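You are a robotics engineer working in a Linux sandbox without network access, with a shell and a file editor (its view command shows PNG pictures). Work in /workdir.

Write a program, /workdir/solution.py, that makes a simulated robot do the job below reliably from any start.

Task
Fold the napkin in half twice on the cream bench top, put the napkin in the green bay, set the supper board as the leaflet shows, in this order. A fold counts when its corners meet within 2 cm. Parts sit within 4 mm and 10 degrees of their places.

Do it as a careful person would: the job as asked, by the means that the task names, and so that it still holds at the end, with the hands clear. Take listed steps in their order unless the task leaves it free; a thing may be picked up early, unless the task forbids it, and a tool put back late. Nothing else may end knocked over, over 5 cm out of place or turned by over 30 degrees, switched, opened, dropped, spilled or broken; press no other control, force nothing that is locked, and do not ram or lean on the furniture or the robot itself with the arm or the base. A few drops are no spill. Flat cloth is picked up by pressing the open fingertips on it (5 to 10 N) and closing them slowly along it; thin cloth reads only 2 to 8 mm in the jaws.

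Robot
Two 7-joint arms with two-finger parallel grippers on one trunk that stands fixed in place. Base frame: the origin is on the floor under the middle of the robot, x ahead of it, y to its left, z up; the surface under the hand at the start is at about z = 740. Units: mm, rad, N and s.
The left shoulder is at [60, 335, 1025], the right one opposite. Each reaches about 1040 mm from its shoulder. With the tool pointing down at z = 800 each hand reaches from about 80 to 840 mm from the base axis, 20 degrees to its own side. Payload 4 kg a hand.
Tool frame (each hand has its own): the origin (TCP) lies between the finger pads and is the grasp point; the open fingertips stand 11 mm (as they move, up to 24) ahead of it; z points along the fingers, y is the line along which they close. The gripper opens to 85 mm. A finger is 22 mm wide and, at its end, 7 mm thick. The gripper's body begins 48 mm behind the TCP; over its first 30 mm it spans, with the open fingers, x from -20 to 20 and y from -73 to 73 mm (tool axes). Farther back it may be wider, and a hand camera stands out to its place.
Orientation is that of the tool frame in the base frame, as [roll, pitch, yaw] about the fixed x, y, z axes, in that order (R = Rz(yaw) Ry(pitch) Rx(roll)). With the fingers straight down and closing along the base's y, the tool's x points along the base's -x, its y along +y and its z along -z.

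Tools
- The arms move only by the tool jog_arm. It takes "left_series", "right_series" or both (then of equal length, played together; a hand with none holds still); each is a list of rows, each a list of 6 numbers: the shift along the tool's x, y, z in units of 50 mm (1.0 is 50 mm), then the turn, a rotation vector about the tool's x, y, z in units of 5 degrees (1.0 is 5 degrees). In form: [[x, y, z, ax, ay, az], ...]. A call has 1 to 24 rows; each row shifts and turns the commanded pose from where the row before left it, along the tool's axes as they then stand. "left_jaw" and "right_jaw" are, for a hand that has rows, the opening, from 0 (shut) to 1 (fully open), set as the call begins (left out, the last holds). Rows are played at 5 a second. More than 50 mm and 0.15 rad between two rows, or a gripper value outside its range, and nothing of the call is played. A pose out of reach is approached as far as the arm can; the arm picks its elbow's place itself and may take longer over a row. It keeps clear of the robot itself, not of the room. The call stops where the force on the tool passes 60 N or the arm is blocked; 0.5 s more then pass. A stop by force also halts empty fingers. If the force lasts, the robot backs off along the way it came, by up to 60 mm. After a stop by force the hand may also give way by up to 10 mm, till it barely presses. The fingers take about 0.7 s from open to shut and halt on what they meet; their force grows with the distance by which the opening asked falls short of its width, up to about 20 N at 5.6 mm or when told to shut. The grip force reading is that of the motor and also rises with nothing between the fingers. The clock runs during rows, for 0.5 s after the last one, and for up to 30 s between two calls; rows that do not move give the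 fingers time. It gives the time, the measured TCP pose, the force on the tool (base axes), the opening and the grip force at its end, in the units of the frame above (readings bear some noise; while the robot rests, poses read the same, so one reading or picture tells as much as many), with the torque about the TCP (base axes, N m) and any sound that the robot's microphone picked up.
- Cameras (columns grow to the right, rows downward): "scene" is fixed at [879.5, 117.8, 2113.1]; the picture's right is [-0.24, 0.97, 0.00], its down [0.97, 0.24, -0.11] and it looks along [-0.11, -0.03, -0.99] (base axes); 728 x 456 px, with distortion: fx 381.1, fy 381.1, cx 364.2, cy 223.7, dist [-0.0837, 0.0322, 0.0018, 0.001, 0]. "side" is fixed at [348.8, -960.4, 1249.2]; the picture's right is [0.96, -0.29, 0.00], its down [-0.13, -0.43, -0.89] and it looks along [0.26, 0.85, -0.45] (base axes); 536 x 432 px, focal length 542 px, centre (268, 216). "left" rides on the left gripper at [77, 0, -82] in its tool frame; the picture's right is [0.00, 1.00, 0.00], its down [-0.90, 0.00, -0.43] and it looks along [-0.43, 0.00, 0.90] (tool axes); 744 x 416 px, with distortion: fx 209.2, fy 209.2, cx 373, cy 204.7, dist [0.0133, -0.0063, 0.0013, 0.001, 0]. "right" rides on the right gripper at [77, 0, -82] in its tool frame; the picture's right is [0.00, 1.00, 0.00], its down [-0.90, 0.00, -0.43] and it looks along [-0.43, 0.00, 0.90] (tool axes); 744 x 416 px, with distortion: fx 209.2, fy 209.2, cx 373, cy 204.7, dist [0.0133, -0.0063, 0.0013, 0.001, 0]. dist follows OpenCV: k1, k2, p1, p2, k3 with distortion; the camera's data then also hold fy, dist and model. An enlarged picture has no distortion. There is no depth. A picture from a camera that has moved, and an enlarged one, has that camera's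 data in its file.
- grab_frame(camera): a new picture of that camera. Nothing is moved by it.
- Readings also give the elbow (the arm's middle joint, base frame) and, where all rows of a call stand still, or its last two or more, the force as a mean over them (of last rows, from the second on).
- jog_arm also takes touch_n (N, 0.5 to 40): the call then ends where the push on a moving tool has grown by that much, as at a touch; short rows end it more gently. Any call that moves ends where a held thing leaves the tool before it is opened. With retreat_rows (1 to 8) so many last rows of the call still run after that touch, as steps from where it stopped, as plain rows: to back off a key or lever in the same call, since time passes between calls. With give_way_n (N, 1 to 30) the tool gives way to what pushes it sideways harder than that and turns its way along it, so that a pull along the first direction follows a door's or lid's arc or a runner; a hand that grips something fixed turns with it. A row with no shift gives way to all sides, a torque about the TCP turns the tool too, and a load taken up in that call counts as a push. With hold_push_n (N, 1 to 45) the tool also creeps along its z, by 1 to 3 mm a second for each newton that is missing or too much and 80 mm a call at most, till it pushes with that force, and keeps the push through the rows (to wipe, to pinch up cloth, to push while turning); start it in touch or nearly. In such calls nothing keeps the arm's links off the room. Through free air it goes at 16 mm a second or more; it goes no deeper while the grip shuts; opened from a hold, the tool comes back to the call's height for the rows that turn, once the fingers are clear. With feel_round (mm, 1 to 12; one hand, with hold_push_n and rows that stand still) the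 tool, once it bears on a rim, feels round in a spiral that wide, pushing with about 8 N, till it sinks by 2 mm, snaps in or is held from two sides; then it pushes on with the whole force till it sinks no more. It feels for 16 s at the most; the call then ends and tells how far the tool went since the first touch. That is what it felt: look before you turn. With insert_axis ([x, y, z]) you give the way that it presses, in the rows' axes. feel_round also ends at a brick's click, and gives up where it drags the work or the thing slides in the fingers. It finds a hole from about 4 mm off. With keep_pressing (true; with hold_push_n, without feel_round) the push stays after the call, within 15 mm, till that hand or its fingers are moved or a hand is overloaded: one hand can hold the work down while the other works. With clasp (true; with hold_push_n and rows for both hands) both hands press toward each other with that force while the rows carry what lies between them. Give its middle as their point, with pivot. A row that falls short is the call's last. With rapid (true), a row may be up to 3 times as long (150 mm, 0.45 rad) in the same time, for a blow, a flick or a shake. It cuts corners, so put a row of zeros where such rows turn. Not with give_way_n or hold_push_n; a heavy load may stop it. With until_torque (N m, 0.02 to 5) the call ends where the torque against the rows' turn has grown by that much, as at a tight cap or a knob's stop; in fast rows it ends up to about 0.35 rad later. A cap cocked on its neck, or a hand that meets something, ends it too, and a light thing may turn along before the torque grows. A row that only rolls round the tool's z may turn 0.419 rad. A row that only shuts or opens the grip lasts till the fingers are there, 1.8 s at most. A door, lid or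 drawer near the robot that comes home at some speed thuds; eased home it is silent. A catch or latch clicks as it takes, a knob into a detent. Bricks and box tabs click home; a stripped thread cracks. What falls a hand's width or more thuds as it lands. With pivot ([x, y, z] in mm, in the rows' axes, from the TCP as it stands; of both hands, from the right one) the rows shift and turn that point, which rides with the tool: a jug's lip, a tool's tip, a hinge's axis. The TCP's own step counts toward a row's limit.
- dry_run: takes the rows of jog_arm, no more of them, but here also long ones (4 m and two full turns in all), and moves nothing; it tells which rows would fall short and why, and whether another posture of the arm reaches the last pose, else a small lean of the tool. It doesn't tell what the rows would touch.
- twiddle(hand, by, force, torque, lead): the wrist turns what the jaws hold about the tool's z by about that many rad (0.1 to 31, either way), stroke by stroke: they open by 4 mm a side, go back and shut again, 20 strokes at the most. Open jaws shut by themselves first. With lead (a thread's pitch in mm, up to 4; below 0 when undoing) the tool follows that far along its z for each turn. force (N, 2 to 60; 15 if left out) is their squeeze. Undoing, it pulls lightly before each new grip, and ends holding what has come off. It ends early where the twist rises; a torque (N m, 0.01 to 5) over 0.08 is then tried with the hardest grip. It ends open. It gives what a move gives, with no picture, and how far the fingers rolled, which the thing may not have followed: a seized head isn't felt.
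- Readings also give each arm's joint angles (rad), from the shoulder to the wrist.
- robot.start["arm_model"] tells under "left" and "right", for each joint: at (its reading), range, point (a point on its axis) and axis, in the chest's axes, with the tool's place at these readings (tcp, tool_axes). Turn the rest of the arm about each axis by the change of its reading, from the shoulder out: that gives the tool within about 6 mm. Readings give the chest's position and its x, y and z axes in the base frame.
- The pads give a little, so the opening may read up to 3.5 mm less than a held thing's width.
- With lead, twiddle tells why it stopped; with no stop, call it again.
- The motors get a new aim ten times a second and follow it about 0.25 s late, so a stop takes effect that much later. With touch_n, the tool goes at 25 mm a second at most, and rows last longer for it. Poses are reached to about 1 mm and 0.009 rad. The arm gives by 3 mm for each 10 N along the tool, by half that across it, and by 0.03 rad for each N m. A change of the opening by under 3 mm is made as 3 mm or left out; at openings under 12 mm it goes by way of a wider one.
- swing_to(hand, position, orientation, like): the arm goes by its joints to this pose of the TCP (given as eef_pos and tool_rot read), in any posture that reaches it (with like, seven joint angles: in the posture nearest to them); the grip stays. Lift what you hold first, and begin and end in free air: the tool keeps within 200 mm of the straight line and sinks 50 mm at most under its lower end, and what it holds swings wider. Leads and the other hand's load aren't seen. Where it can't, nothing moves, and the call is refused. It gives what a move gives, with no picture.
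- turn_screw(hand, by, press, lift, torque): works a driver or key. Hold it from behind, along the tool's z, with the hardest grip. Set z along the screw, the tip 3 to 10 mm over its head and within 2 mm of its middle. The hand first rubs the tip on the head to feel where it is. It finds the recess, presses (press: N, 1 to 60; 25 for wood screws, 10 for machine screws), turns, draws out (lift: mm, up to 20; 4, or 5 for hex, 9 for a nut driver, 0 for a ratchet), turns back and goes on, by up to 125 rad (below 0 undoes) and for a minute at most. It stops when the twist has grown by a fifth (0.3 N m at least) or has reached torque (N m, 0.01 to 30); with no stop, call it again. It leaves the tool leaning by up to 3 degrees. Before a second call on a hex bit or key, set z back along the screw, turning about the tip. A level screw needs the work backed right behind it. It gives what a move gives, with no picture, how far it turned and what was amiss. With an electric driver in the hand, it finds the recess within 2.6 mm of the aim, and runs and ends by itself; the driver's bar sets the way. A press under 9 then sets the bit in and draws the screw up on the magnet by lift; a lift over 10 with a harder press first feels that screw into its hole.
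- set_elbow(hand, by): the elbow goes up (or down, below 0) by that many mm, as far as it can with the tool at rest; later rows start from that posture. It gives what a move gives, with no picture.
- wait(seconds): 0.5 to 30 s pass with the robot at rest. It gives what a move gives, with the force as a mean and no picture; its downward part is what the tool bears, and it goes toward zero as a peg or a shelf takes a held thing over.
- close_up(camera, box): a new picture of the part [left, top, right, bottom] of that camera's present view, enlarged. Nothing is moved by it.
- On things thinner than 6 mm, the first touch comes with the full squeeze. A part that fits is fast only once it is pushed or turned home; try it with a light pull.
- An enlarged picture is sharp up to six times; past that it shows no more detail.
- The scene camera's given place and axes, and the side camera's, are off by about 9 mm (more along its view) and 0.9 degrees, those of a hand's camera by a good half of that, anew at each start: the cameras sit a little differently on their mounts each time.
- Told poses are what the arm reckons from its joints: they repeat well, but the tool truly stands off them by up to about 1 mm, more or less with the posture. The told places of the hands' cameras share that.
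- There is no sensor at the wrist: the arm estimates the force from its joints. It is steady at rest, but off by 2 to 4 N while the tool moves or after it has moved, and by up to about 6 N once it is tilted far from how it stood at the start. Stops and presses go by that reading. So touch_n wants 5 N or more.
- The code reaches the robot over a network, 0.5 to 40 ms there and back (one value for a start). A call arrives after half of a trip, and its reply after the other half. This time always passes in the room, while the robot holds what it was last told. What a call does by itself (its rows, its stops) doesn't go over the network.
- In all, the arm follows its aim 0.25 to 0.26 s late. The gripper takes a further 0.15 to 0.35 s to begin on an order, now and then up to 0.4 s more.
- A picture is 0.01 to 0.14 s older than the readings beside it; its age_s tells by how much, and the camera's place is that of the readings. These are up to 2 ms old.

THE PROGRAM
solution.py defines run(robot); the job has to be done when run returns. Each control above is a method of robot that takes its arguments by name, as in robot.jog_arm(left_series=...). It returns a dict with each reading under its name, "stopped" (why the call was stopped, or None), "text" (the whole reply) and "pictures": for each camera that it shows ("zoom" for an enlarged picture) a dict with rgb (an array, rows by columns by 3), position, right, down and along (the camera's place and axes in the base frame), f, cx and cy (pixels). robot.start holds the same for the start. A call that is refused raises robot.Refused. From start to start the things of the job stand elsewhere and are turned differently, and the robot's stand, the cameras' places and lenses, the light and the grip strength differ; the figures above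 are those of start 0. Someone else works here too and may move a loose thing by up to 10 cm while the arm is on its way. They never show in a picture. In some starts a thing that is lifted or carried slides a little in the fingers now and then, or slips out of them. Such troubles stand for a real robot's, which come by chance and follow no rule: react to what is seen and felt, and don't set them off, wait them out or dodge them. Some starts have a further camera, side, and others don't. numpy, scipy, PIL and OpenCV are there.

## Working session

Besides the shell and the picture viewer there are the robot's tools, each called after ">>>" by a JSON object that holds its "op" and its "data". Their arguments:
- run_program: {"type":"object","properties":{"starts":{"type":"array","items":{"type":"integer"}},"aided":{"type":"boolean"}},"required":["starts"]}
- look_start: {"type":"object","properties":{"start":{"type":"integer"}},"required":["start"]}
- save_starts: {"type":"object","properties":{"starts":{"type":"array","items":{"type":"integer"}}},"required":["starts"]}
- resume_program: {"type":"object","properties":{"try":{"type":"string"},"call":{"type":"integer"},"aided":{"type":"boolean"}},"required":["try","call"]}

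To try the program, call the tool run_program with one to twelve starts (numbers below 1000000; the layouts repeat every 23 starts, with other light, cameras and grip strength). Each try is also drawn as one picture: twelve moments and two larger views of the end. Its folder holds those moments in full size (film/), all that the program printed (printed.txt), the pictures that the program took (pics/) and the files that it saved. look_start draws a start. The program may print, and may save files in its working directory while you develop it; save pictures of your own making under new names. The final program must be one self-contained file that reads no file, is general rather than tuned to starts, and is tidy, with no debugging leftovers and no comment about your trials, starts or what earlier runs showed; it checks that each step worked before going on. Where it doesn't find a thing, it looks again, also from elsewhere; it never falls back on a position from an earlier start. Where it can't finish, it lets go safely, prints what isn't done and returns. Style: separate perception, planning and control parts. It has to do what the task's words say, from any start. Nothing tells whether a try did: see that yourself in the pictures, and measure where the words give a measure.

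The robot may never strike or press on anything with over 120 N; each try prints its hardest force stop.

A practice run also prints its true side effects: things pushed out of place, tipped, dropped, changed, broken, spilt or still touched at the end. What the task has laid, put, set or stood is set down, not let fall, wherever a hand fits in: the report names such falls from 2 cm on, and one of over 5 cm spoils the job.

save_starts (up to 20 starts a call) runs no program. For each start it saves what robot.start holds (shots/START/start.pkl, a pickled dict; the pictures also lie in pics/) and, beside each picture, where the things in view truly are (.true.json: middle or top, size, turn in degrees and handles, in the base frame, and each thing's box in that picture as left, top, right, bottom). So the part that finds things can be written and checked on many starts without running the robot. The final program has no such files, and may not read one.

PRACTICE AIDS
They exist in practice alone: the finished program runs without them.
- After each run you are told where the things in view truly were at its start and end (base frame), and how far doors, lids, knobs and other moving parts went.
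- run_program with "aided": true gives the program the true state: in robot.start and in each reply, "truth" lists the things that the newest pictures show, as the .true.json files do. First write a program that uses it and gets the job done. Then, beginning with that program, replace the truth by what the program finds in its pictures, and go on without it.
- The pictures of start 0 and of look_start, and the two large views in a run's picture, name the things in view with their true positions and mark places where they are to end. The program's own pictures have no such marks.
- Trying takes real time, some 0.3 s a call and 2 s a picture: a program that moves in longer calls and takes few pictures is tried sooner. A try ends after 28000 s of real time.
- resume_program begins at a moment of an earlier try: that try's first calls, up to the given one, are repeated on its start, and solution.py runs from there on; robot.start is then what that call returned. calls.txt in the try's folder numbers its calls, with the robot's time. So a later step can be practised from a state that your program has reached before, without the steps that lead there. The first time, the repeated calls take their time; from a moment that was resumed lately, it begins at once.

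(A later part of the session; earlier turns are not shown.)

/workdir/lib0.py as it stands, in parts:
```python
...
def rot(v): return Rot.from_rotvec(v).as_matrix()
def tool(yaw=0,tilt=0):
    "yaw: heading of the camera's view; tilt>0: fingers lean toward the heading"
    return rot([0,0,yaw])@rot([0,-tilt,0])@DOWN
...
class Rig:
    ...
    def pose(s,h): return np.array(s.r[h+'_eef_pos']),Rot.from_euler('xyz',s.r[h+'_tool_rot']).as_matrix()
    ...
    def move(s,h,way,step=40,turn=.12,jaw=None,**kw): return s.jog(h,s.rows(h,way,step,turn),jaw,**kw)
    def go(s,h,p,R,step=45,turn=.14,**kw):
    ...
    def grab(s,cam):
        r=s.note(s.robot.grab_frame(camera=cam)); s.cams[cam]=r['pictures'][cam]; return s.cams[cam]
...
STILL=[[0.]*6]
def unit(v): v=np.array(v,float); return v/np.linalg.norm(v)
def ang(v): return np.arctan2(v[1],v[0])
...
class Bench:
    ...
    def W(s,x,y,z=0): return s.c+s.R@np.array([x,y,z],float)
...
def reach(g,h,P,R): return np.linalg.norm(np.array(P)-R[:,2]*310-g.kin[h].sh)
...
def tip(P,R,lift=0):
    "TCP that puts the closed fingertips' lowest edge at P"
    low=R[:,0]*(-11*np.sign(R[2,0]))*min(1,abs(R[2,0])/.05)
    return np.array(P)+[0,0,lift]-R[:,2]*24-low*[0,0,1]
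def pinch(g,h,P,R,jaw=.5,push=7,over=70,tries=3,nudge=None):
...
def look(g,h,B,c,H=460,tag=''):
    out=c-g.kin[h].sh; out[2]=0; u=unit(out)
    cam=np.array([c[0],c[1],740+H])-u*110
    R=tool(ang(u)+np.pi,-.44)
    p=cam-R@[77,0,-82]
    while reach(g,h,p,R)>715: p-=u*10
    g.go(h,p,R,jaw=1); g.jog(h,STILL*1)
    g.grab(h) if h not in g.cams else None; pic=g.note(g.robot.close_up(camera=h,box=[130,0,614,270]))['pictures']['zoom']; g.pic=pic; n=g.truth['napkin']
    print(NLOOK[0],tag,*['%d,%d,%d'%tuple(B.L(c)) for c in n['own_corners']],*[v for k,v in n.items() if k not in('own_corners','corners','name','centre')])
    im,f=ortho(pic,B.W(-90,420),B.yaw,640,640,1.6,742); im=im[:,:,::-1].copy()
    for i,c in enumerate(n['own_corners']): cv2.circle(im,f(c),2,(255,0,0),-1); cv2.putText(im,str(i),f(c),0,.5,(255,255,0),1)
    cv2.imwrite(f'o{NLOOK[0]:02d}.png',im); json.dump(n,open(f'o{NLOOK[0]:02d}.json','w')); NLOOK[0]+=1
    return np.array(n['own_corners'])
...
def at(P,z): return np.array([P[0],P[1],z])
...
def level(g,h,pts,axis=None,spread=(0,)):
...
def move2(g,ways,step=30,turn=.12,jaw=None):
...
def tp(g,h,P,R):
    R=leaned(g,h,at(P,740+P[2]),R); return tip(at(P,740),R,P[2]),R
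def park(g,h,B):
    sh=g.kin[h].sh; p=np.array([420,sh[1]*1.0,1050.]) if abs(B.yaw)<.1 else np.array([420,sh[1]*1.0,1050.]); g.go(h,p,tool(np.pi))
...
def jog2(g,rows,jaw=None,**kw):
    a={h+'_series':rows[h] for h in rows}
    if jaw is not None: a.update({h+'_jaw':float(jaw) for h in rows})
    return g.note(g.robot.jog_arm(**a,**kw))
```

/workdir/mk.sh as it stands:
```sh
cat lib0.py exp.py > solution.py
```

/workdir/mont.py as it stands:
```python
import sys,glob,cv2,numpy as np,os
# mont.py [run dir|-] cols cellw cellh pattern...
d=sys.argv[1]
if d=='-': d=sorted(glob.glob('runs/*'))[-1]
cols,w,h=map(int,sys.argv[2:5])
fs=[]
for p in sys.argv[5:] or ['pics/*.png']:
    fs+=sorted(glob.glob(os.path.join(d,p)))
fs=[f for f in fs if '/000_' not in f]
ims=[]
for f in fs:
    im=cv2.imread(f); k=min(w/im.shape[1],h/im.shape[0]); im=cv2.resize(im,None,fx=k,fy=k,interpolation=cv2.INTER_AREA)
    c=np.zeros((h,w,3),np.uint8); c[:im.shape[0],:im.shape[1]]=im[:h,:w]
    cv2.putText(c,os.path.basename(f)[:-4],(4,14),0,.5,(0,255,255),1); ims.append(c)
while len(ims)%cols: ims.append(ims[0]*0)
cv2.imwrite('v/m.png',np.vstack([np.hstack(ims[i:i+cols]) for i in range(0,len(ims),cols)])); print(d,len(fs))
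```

View /workdir/v/m.png

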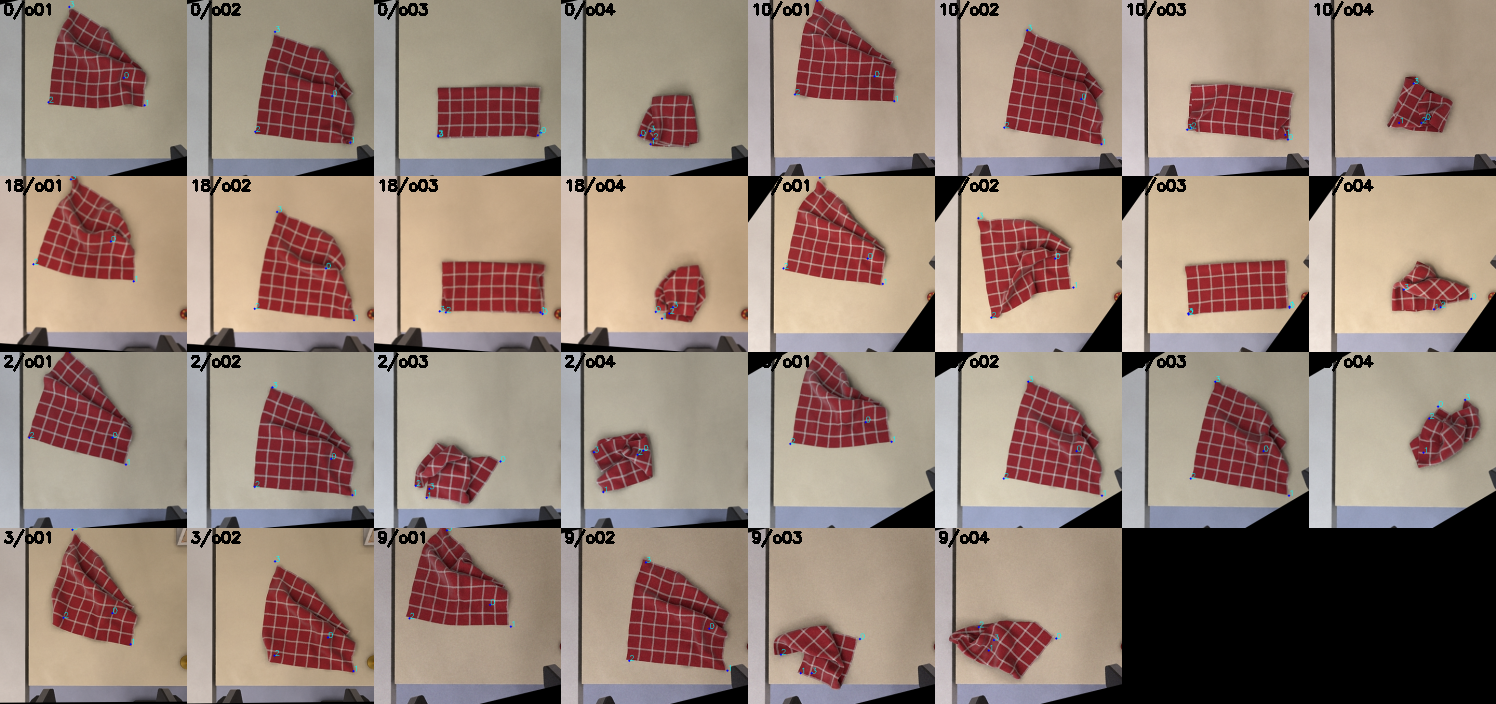

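```bash
cd /workdir
for s in 0 18 19; do grep -n close_up runs/024_start$s/calls.txt | cut -c1-70 | tail -2; done
cat > exp.py <<'E'
def run(robot):
    g=Rig(robot); B=Bench(g.truth['cream bench top']); h,wk=('right','left') if B.yaw<-.1 else ('left','right'); HS=('left','right')
    V=lambda x,y,z=0: at(B.W(x,y),z); D=lambda a: np.radians(a)+B.yaw
    def L(tag=''): return look(g,h,B,B.W(-150,360),tag=tag)
    def peek(tag):
        g.grab(h); g.grab(wk); C=np.array(g.truth['napkin']['own_corners'])
        print(tag,*['%d,%d,%d'%tuple(B.L(c)) for c in C],g.r['left_width'],g.r['right_width']); return C
    C=L()
    e=unit(at(C[2]+C[3]-C[0]-C[1],0)); w=np.cross(e,[0,0,1.]); K=at((C[0]+C[1])/2,740)
    P={wk:K+e*30+w*11,h:K+e*30+w*128}; R={}
    best=None
    for da in np.radians([0,10,-10,20,-20,30,-30]):
        Q=level(g,wk,[P[wk]],ang(e)+da); t=np.arccos(min(1,-Q[2,2])); c=t+abs(da)+(reach(g,wk,P[wk]+[0,0,24],Q)>716)*9
        if best is None or c<best[0]: best=(c,da,t)
    R[wk]=tool(ang(w)+np.pi+best[1],-max(best[2],.45)); R[h]=tool(ang(w)+np.pi,.1); print(np.degrees(best[1:]))
    for a in (h,wk): g.go(a,tip(P[a],R[a],60),R[a],jaw=.45)
    for a in (h,wk): g.move(a,[(tip(P[a],R[a],16),R[a])],step=25); g.move(a,[(tip(P[a],R[a],-12),R[a])],step=3,touch_n=5)
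    jog2(g,{a:STILL*2 for a in HS},hold_push_n=8); jog2(g,{a:STILL*2 for a in HS},jaw=0,hold_push_n=8)
    def both(pts,c=K,an=ang(e),step=25):
        T=rot([0,0,an-ang(e)]); move2(g,{a:[tp(g,a,at(c+T@(P[a]-K+e*(x-30)),z),T@R[a]) for x,z in pts] for a in HS},step)
    both([(35,15)],step=8); peek('up'); both([(70,120),(50,220),(0,300)]); robot.wait(seconds=1); peek('hang')
    both([(5,265),(150,115)],step=20); C=peek('half'); c=at((C[2]+C[3])/2,0)
    both([(110,90),(55,30),(47,10)],c,step=20); peek('down')
    for a in HS: p,Q=g.pose(a); g.move(a,[(p-[0,0,15],Q)],step=3,touch_n=5)
    jog2(g,{a:STILL*2 for a in HS},hold_push_n=5)
    for j,d in ((.2,8),(.45,11)):
        jog2(g,{a:[[float(x) for x in g.pose(a)[1].T@-e*d/3/50]+[0.,0,0]]*3 for a in HS},jaw=j,hold_push_n=5)
    move2(g,{a:[(g.pose(a)[0]+[0,0,70],g.pose(a)[1])] for a in HS})
    park(g,wk,B); C=L('f2'); print('spread',round(max(np.linalg.norm((a-b)[:2]) for a in C for b in C)))
E
sh mk.sh
```

```text
64:64 105.9 s close_up
83:83 135.6 s close_up
61:61 107.1 s close_up
80:80 137.2 s close_up
65:65 102.7 s close_up
77:77 122.8 s close_up
```

>>> {"op": "resume_program", "data": {"try": "024_start0", "call": 64, "aided": true}}

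```text
start 0: the program ran to its end; ended at 155 s after 35 calls; force stops 0; side effects: none; picture: runs/025_start0/film.png
truly, at the start (base frame, mm): napkin middle [689.0, 391.0, 754.0], its own corners [[719.0, 417.0, 740.0], [767.0, 352.0, 741.0], [667.0, 270.0, 744.0], [620.0, 516.0, 741.0]], 35% lying open; cream bench top top [840.0, 130.0, 740.0], turned -90.0 degrees; green bay top [730.0, 60.0, 752.0], turned -90.0 degrees; milk bottle middle [681.0, -400.0, 786.0], turned -165.0 degrees; candle holder middle [556.0, 103.0, 757.0], turned 154.0 degrees; clementine middle [570.0, 15.0, 760.0], turned -110.0 degrees; mince pie middle [563.0, -109.0, 751.0], turned -1.0 degrees; mince pie middle [565.0, -211.0, 751.0], turned -168.0 degrees; candle middle [641.0, -319.0, 766.0], turned 61.0 degrees; candle ring middle [579.0, 197.0, 744.0], turned -71.0 degrees; carrot middle [768.0, -303.0, 749.0], turned 20.0 degrees; candle rest middle [555.0, -290.0, 748.0], turned -90.0 degrees; supper board middle [730.0, -40.0, 753.0], turned -90.0 degrees
truly, at the end (base frame, mm): napkin middle [703.0, 350.0, 747.0], its own corners [[704.0, 370.0, 742.0], [640.0, 287.0, 742.0], [580.0, 292.0, 741.0], [688.0, 241.0, 741.0]], 30% lying open; cream bench top top [840.0, 130.0, 740.0], turned -90.0 degrees; green bay top [730.0, 60.0, 752.0], turned -90.0 degrees; milk bottle middle [681.0, -400.0, 786.0], turned -165.0 degrees; candle holder middle [556.0, 103.0, 757.0], turned 154.0 degrees; clementine middle [570.0, 15.0, 760.0], turned -110.0 degrees; mince pie middle [563.0, -109.0, 751.0], turned -1.0 degrees; mince pie middle [565.0, -211.0, 751.0], turned -168.0 degrees; candle middle [641.0, -319.0, 766.0], turned 61.0 degrees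; candle ring middle [579.0, 197.0, 744.0], turned -71.0 degrees; carrot middle [768.0, -303.0, 749.0], turned 20.0 degrees; candle rest middle [555.0, -290.0, 748.0], turned -90.0 degrees
0  -276,161,1 -285,171,5 -285,479,3 -287,478,1 753.0 0.51
[10. 35.]
  short [7, 11]
up -273,174,1 -284,185,1 -268,467,3 -270,467,1 2.8 2.1
hang -209,134,222 -281,157,290 -257,177,29 -161,145,1 2.8 2.1
half -204,275,42 -281,311,102 -256,177,1 -155,138,1 2.8 2.1
down -129,258,2 -206,192,3 -262,200,1 -152,128,1 2.8 2.1
1 f2 -136,240,2 -200,157,2 -260,162,1 -152,111,1 766.0 0.3
spread 146
```

>>> {"op": "resume_program", "data": {"try": "024_start19", "call": 65, "aided": true}}

```text
start 19: the program ran to its end; ended at 153 s after 35 calls; force stops 0; side effects: none; picture: runs/026_start19/film.png
truly, at the start (base frame, mm): napkin middle [673.0, -253.0, 755.0], its own corners [[713.0, -270.0, 741.0], [672.0, -335.0, 744.0], [583.0, -325.0, 741.0], [705.0, -115.0, 743.0]], 33% lying open; cream bench top top [615.0, -573.0, 740.0], turned -135.0 degrees; green bay top [488.0, -544.0, 752.0], turned -135.0 degrees; milk bottle middle [234.0, -914.0, 786.0], turned 90.0 degrees; candle holder middle [387.0, -404.0, 757.0], turned -137.0 degrees; clementine middle [302.0, -497.0, 760.0], turned -101.0 degrees; mince pie middle [97.0, -780.0, 751.0], turned -143.0 degrees; mince pie middle [205.0, -598.0, 751.0], turned -124.0 degrees; candle middle [335.0, -950.0, 766.0], turned -99.0 degrees; candle ring middle [519.0, -333.0, 744.0], turned 3.0 degrees; carrot middle [244.0, -808.0, 749.0], turned -32.0 degrees; candle rest middle [117.0, -668.0, 748.0], turned -135.0 degrees
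truly, at the end (base frame, mm): napkin middle [660.0, -320.0, 749.0], its own corners [[678.0, -245.0, 750.0], [585.0, -309.0, 742.0], [540.0, -284.0, 741.0], [573.0, -365.0, 743.0]], 28% lying open; cream bench top top [615.0, -573.0, 740.0], turned -135.0 degrees; green bay top [488.0, -544.0, 752.0], turned -135.0 degrees; milk bottle middle [234.0, -914.0, 786.0], turned 90.0 degrees; candle holder middle [387.0, -404.0, 757.0], turned -137.0 degrees; clementine middle [302.0, -497.0, 760.0], turned -101.0 degrees; mince pie middle [97.0, -780.0, 751.0], turned -143.0 degrees; mince pie middle [205.0, -598.0, 751.0], turned -124.0 degrees; candle middle [335.0, -950.0, 766.0], turned -99.0 degrees; candle ring middle [519.0, -333.0, 744.0], turned 3.0 degrees; carrot middle [244.0, -808.0, 749.0], turned -32.0 degrees
0  -272,159,1 -270,159,4 -294,470,1 -291,472,1 753.0 0.5
[ 0.  12.5]
  short [10, 7]
up -272,156,1 -273,181,2 -293,453,1 -290,454,1 2.4 3.3
hang -199,138,193 -267,155,287 -253,171,27 -148,130,2 2.4 3.3
half -202,263,14 -275,304,103 -260,173,1 -167,120,2 2.4 3.3
down -184,287,11 -212,186,1 -260,173,1 -174,126,3 2.4 3.3
1 f2 -187,276,10 -207,165,2 -257,151,1 -176,117,3 768.0 0.28
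spread 159
```

```bash
cd /workdir; python3 mont.py . 4 372 208 'runs/02[56]*/pics/*[789]?_left.png' 'runs/02[56]*/pics/*[789]?_right.png' 'runs/02[56]*/pics/1??_[lr]*.png' 'runs/02[56]*/o01.png'
```

```text
. 20
```

View /workdir/v/m.png

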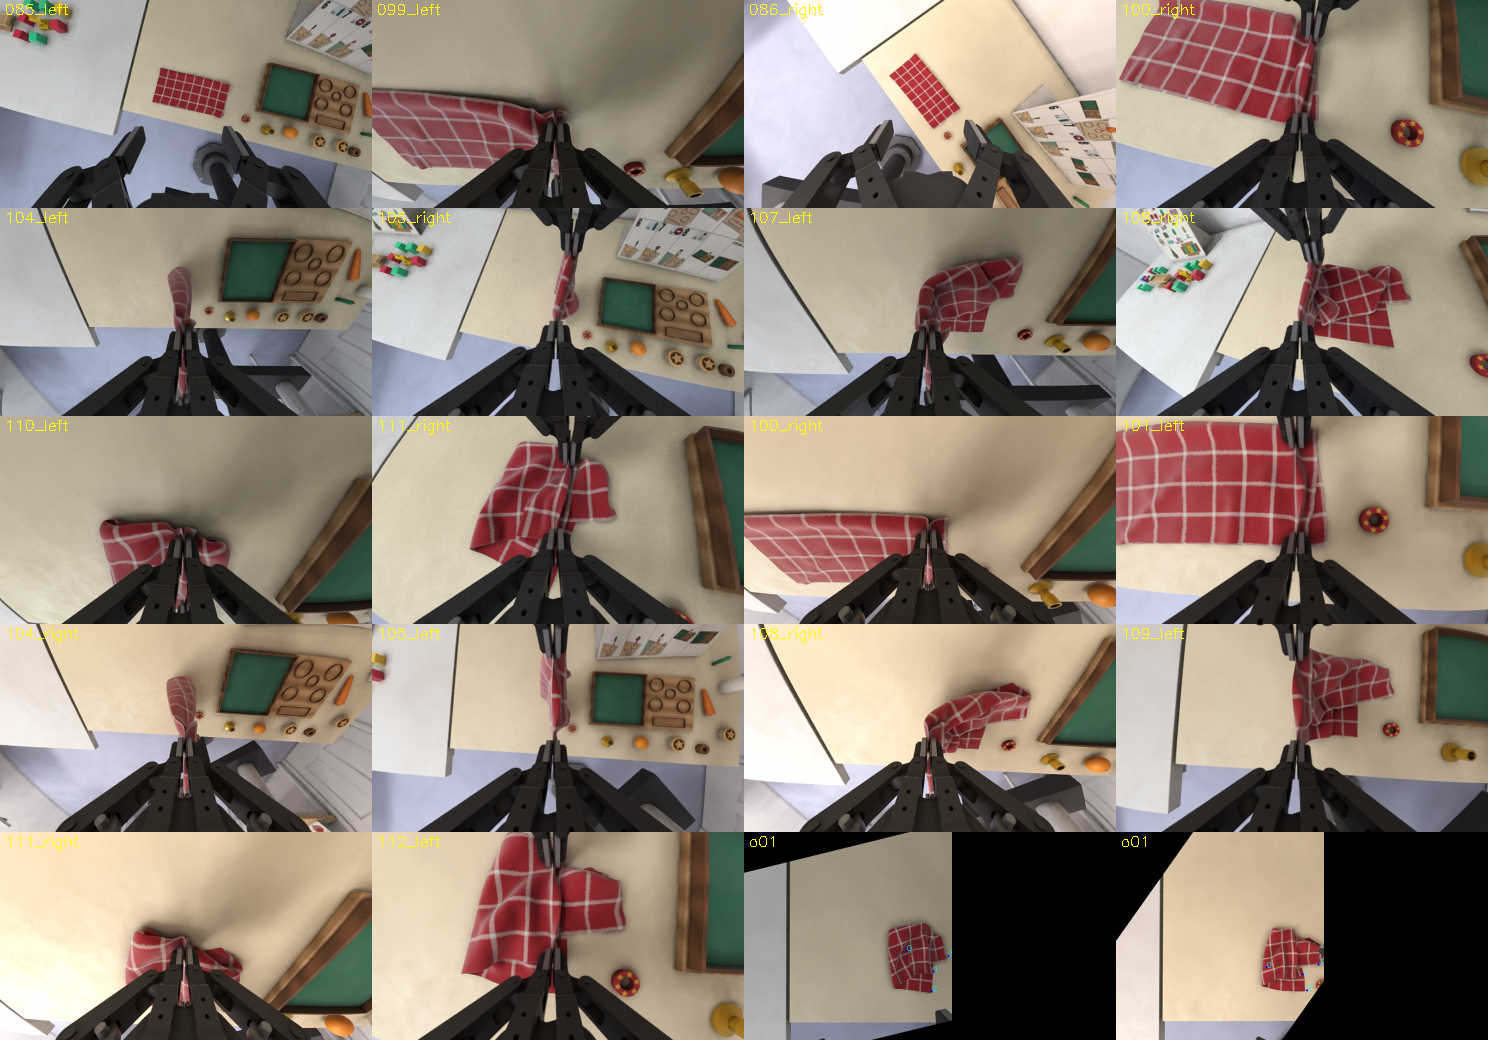

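```bash
cd /workdir
python3 - <<'E'
s=open('lib0.py').read()
s=s.replace("return np.array(P)+[0,0,lift]-R[:,2]*24-low*[0,0,1]","return np.array(P)+[0,0,lift]-R[:,2]*24-low*.9")
s=s.replace("B.W(-90,420),B.yaw,640,640","B.W(-90,350),B.yaw,640,640")
open('lib0.py','w').write(s)
s=open('exp.py').read()
s=s.replace("P={wk:K+e*30+w*11,h:K+e*30+w*128}","P={wk:K+e*40+w*16,h:K+e*40+w*132}").replace("jaw=.45)\n    for a in (h,wk)","jaw=.6)\n    for a in (h,wk)").replace("hold_push_n=8","hold_push_n=10").replace("(x-30)","(x-40)")
s=s.replace("both([(35,15)],step=8); peek('up'); both([(70,120),(50,220),(0,300)])","both([(45,15)],step=8); peek('up'); both([(90,120),(80,220),(40,290)])").replace("both([(5,265),(150,115)]","both([(45,250),(190,100)]").replace("[(110,90),(55,30),(47,10)]","[(120,80),(72,30),(65,10)]").replace("((.2,8),(.45,11))","((.2,8),(.4,9),(.6,8))")
s=s.replace("g.grab(h); g.grab(wk);","g.grab(wk);")
open('exp.py','w').write(s)
E
sh mk.sh
```

```text
(no output)
```

>>> {"op": "resume_program", "data": {"try": "024_start0", "call": 64, "aided": true}}

```text
start 0: the program ran to its end; ended at 157 s after 32 calls; force stops 0; side effects: none; picture: runs/027_start0/film.png
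truly, at the start (base frame, mm): napkin middle [689.0, 391.0, 754.0], its own corners [[719.0, 417.0, 740.0], [767.0, 352.0, 741.0], [667.0, 270.0, 744.0], [620.0, 516.0, 741.0]], 35% lying open; cream bench top top [840.0, 130.0, 740.0], turned -90.0 degrees; green bay top [730.0, 60.0, 752.0], turned -90.0 degrees; milk bottle middle [681.0, -400.0, 786.0], turned -165.0 degrees; candle holder middle [556.0, 103.0, 757.0], turned 154.0 degrees; clementine middle [570.0, 15.0, 760.0], turned -110.0 degrees; mince pie middle [563.0, -109.0, 751.0], turned -1.0 degrees; mince pie middle [565.0, -211.0, 751.0], turned -168.0 degrees; candle middle [641.0, -319.0, 766.0], turned 61.0 degrees; candle ring middle [579.0, 197.0, 744.0], turned -71.0 degrees; carrot middle [768.0, -303.0, 749.0], turned 20.0 degrees; candle rest middle [555.0, -290.0, 748.0], turned -90.0 degrees; supper board middle [730.0, -40.0, 753.0], turned -90.0 degrees
truly, at the end (base frame, mm): napkin middle [621.0, 372.0, 745.0], its own corners [[552.0, 341.0, 744.0], [543.0, 350.0, 746.0], [540.0, 313.0, 741.0], [558.0, 316.0, 745.0]], 25% lying open; cream bench top top [840.0, 130.0, 740.0], turned -90.0 degrees; green bay top [730.0, 60.0, 752.0], turned -90.0 degrees; milk bottle middle [681.0, -400.0, 786.0], turned -165.0 degrees; candle holder middle [556.0, 103.0, 757.0], turned 154.0 degrees; clementine middle [570.0, 15.0, 760.0], turned -110.0 degrees; mince pie middle [563.0, -109.0, 751.0], turned -1.0 degrees; mince pie middle [565.0, -211.0, 751.0], turned -168.0 degrees; candle middle [641.0, -319.0, 766.0], turned 61.0 degrees; candle ring middle [579.0, 197.0, 744.0], turned -71.0 degrees; carrot middle [768.0, -303.0, 749.0], turned 20.0 degrees; candle rest middle [555.0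, -290.0, 748.0], turned -90.0 degrees
0  -276,161,1 -285,171,5 -285,479,3 -287,478,1 753.0 0.51
[10. 40.]
  short [9, 14]
up -277,180,1 -285,191,4 -277,456,3 -276,457,1 8.5 3.7
hang -281,185,275 -283,189,291 -290,216,45 -285,198,37 8.7 3.7
half -288,357,72 -287,344,87 -301,222,1 -288,198,1 8.5 3.2
down -290,249,4 -297,259,10 -302,222,1 -288,198,1 8.5 3.2
1 f2 -288,211,4 -297,220,6 -300,183,1 -282,186,5 765.0 0.25
spread 37
```

>>> {"op": "resume_program", "data": {"try": "024_start19", "call": 65, "aided": true}}

```text
start 19: the program ran to its end; ended at 151 s after 32 calls; force stops 0; side effects: none; picture: runs/028_start19/film.png
truly, at the start (base frame, mm): napkin middle [673.0, -253.0, 755.0], its own corners [[713.0, -270.0, 741.0], [672.0, -335.0, 744.0], [583.0, -325.0, 741.0], [705.0, -115.0, 743.0]], 33% lying open; cream bench top top [615.0, -573.0, 740.0], turned -135.0 degrees; green bay top [488.0, -544.0, 752.0], turned -135.0 degrees; milk bottle middle [234.0, -914.0, 786.0], turned 90.0 degrees; candle holder middle [387.0, -404.0, 757.0], turned -137.0 degrees; clementine middle [302.0, -497.0, 760.0], turned -101.0 degrees; mince pie middle [97.0, -780.0, 751.0], turned -143.0 degrees; mince pie middle [205.0, -598.0, 751.0], turned -124.0 degrees; candle middle [335.0, -950.0, 766.0], turned -99.0 degrees; candle ring middle [519.0, -333.0, 744.0], turned 3.0 degrees; carrot middle [244.0, -808.0, 749.0], turned -32.0 degrees; candle rest middle [117.0, -668.0, 748.0], turned -135.0 degrees
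truly, at the end (base frame, mm): napkin middle [671.0, -229.0, 745.0], its own corners [[572.0, -233.0, 743.0], [574.0, -228.0, 752.0], [565.0, -227.0, 741.0], [564.0, -240.0, 741.0]], 25% lying open; cream bench top top [615.0, -573.0, 740.0], turned -135.0 degrees; green bay top [488.0, -544.0, 752.0], turned -135.0 degrees; milk bottle middle [234.0, -914.0, 786.0], turned 90.0 degrees; candle holder middle [387.0, -404.0, 757.0], turned -137.0 degrees; clementine middle [302.0, -497.0, 760.0], turned -101.0 degrees; mince pie middle [97.0, -780.0, 751.0], turned -143.0 degrees; mince pie middle [205.0, -598.0, 751.0], turned -124.0 degrees; candle middle [335.0, -950.0, 766.0], turned -99.0 degrees; candle ring middle [519.0, -333.0, 744.0], turned 3.0 degrees; carrot middle [244.0, -808.0, 749.0], turned -32.0 degrees
0  -272,159,1 -270,159,4 -294,470,1 -291,472,1 753.0 0.5
[ 0.  12.5]
  short [12, 9]
up -275,184,1 -271,190,3 -299,441,1 -297,443,1 2.7 2.4
hang -271,173,288 -266,180,288 -280,205,42 -273,204,37 2.7 2.4
half -280,323,100 -274,330,99 -280,213,1 -269,204,1 2.7 2.4
down -277,251,9 -271,257,10 -280,213,1 -269,204,1 3.3 2.4
1 f2 -270,210,3 -272,214,12 -280,209,1 -271,199,1 759.0 0.25
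spread 16
```

```bash
cd /workdir; python3 mont.py . 5 300 190 'runs/027*/pics/099_[lr]*.png' 'runs/027*/pics/1??_[lr]*.png' 'runs/027*/o01.png' 'runs/028*/pics/1??_[lr]*.png' 'runs/028*/o01.png'
```

```text
. 10
```

View /workdir/v/m.png

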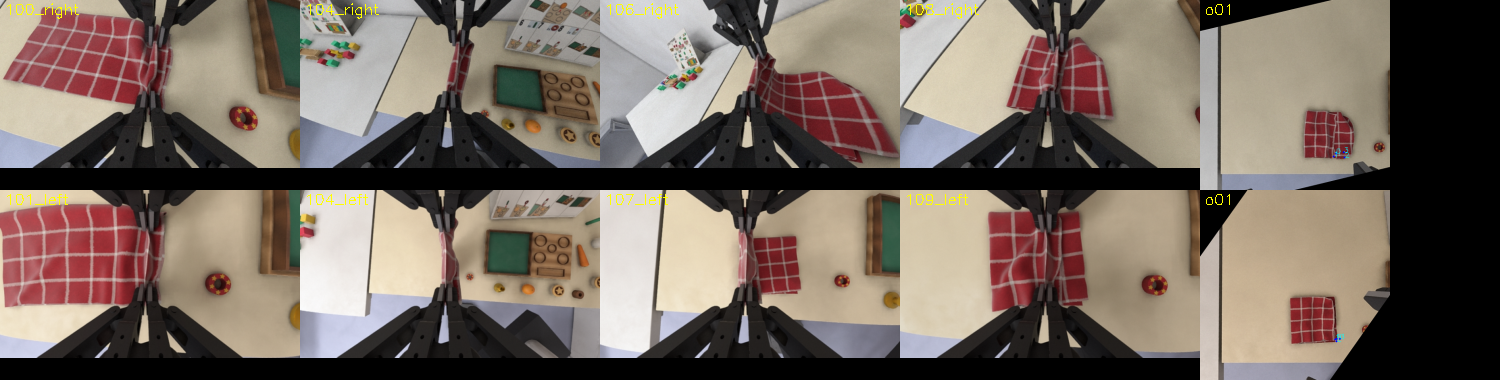

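```bash
cd /workdir; ls; wc -l lib0.py exp.py
```

```text
cm.py
exp.py
geo.py
lib0.py
mk.sh
mont.py
om.py
pics
runs
shots
solution.py
start0
tru.py
v
  299 lib0.py
   29 exp.py
  328 total
```

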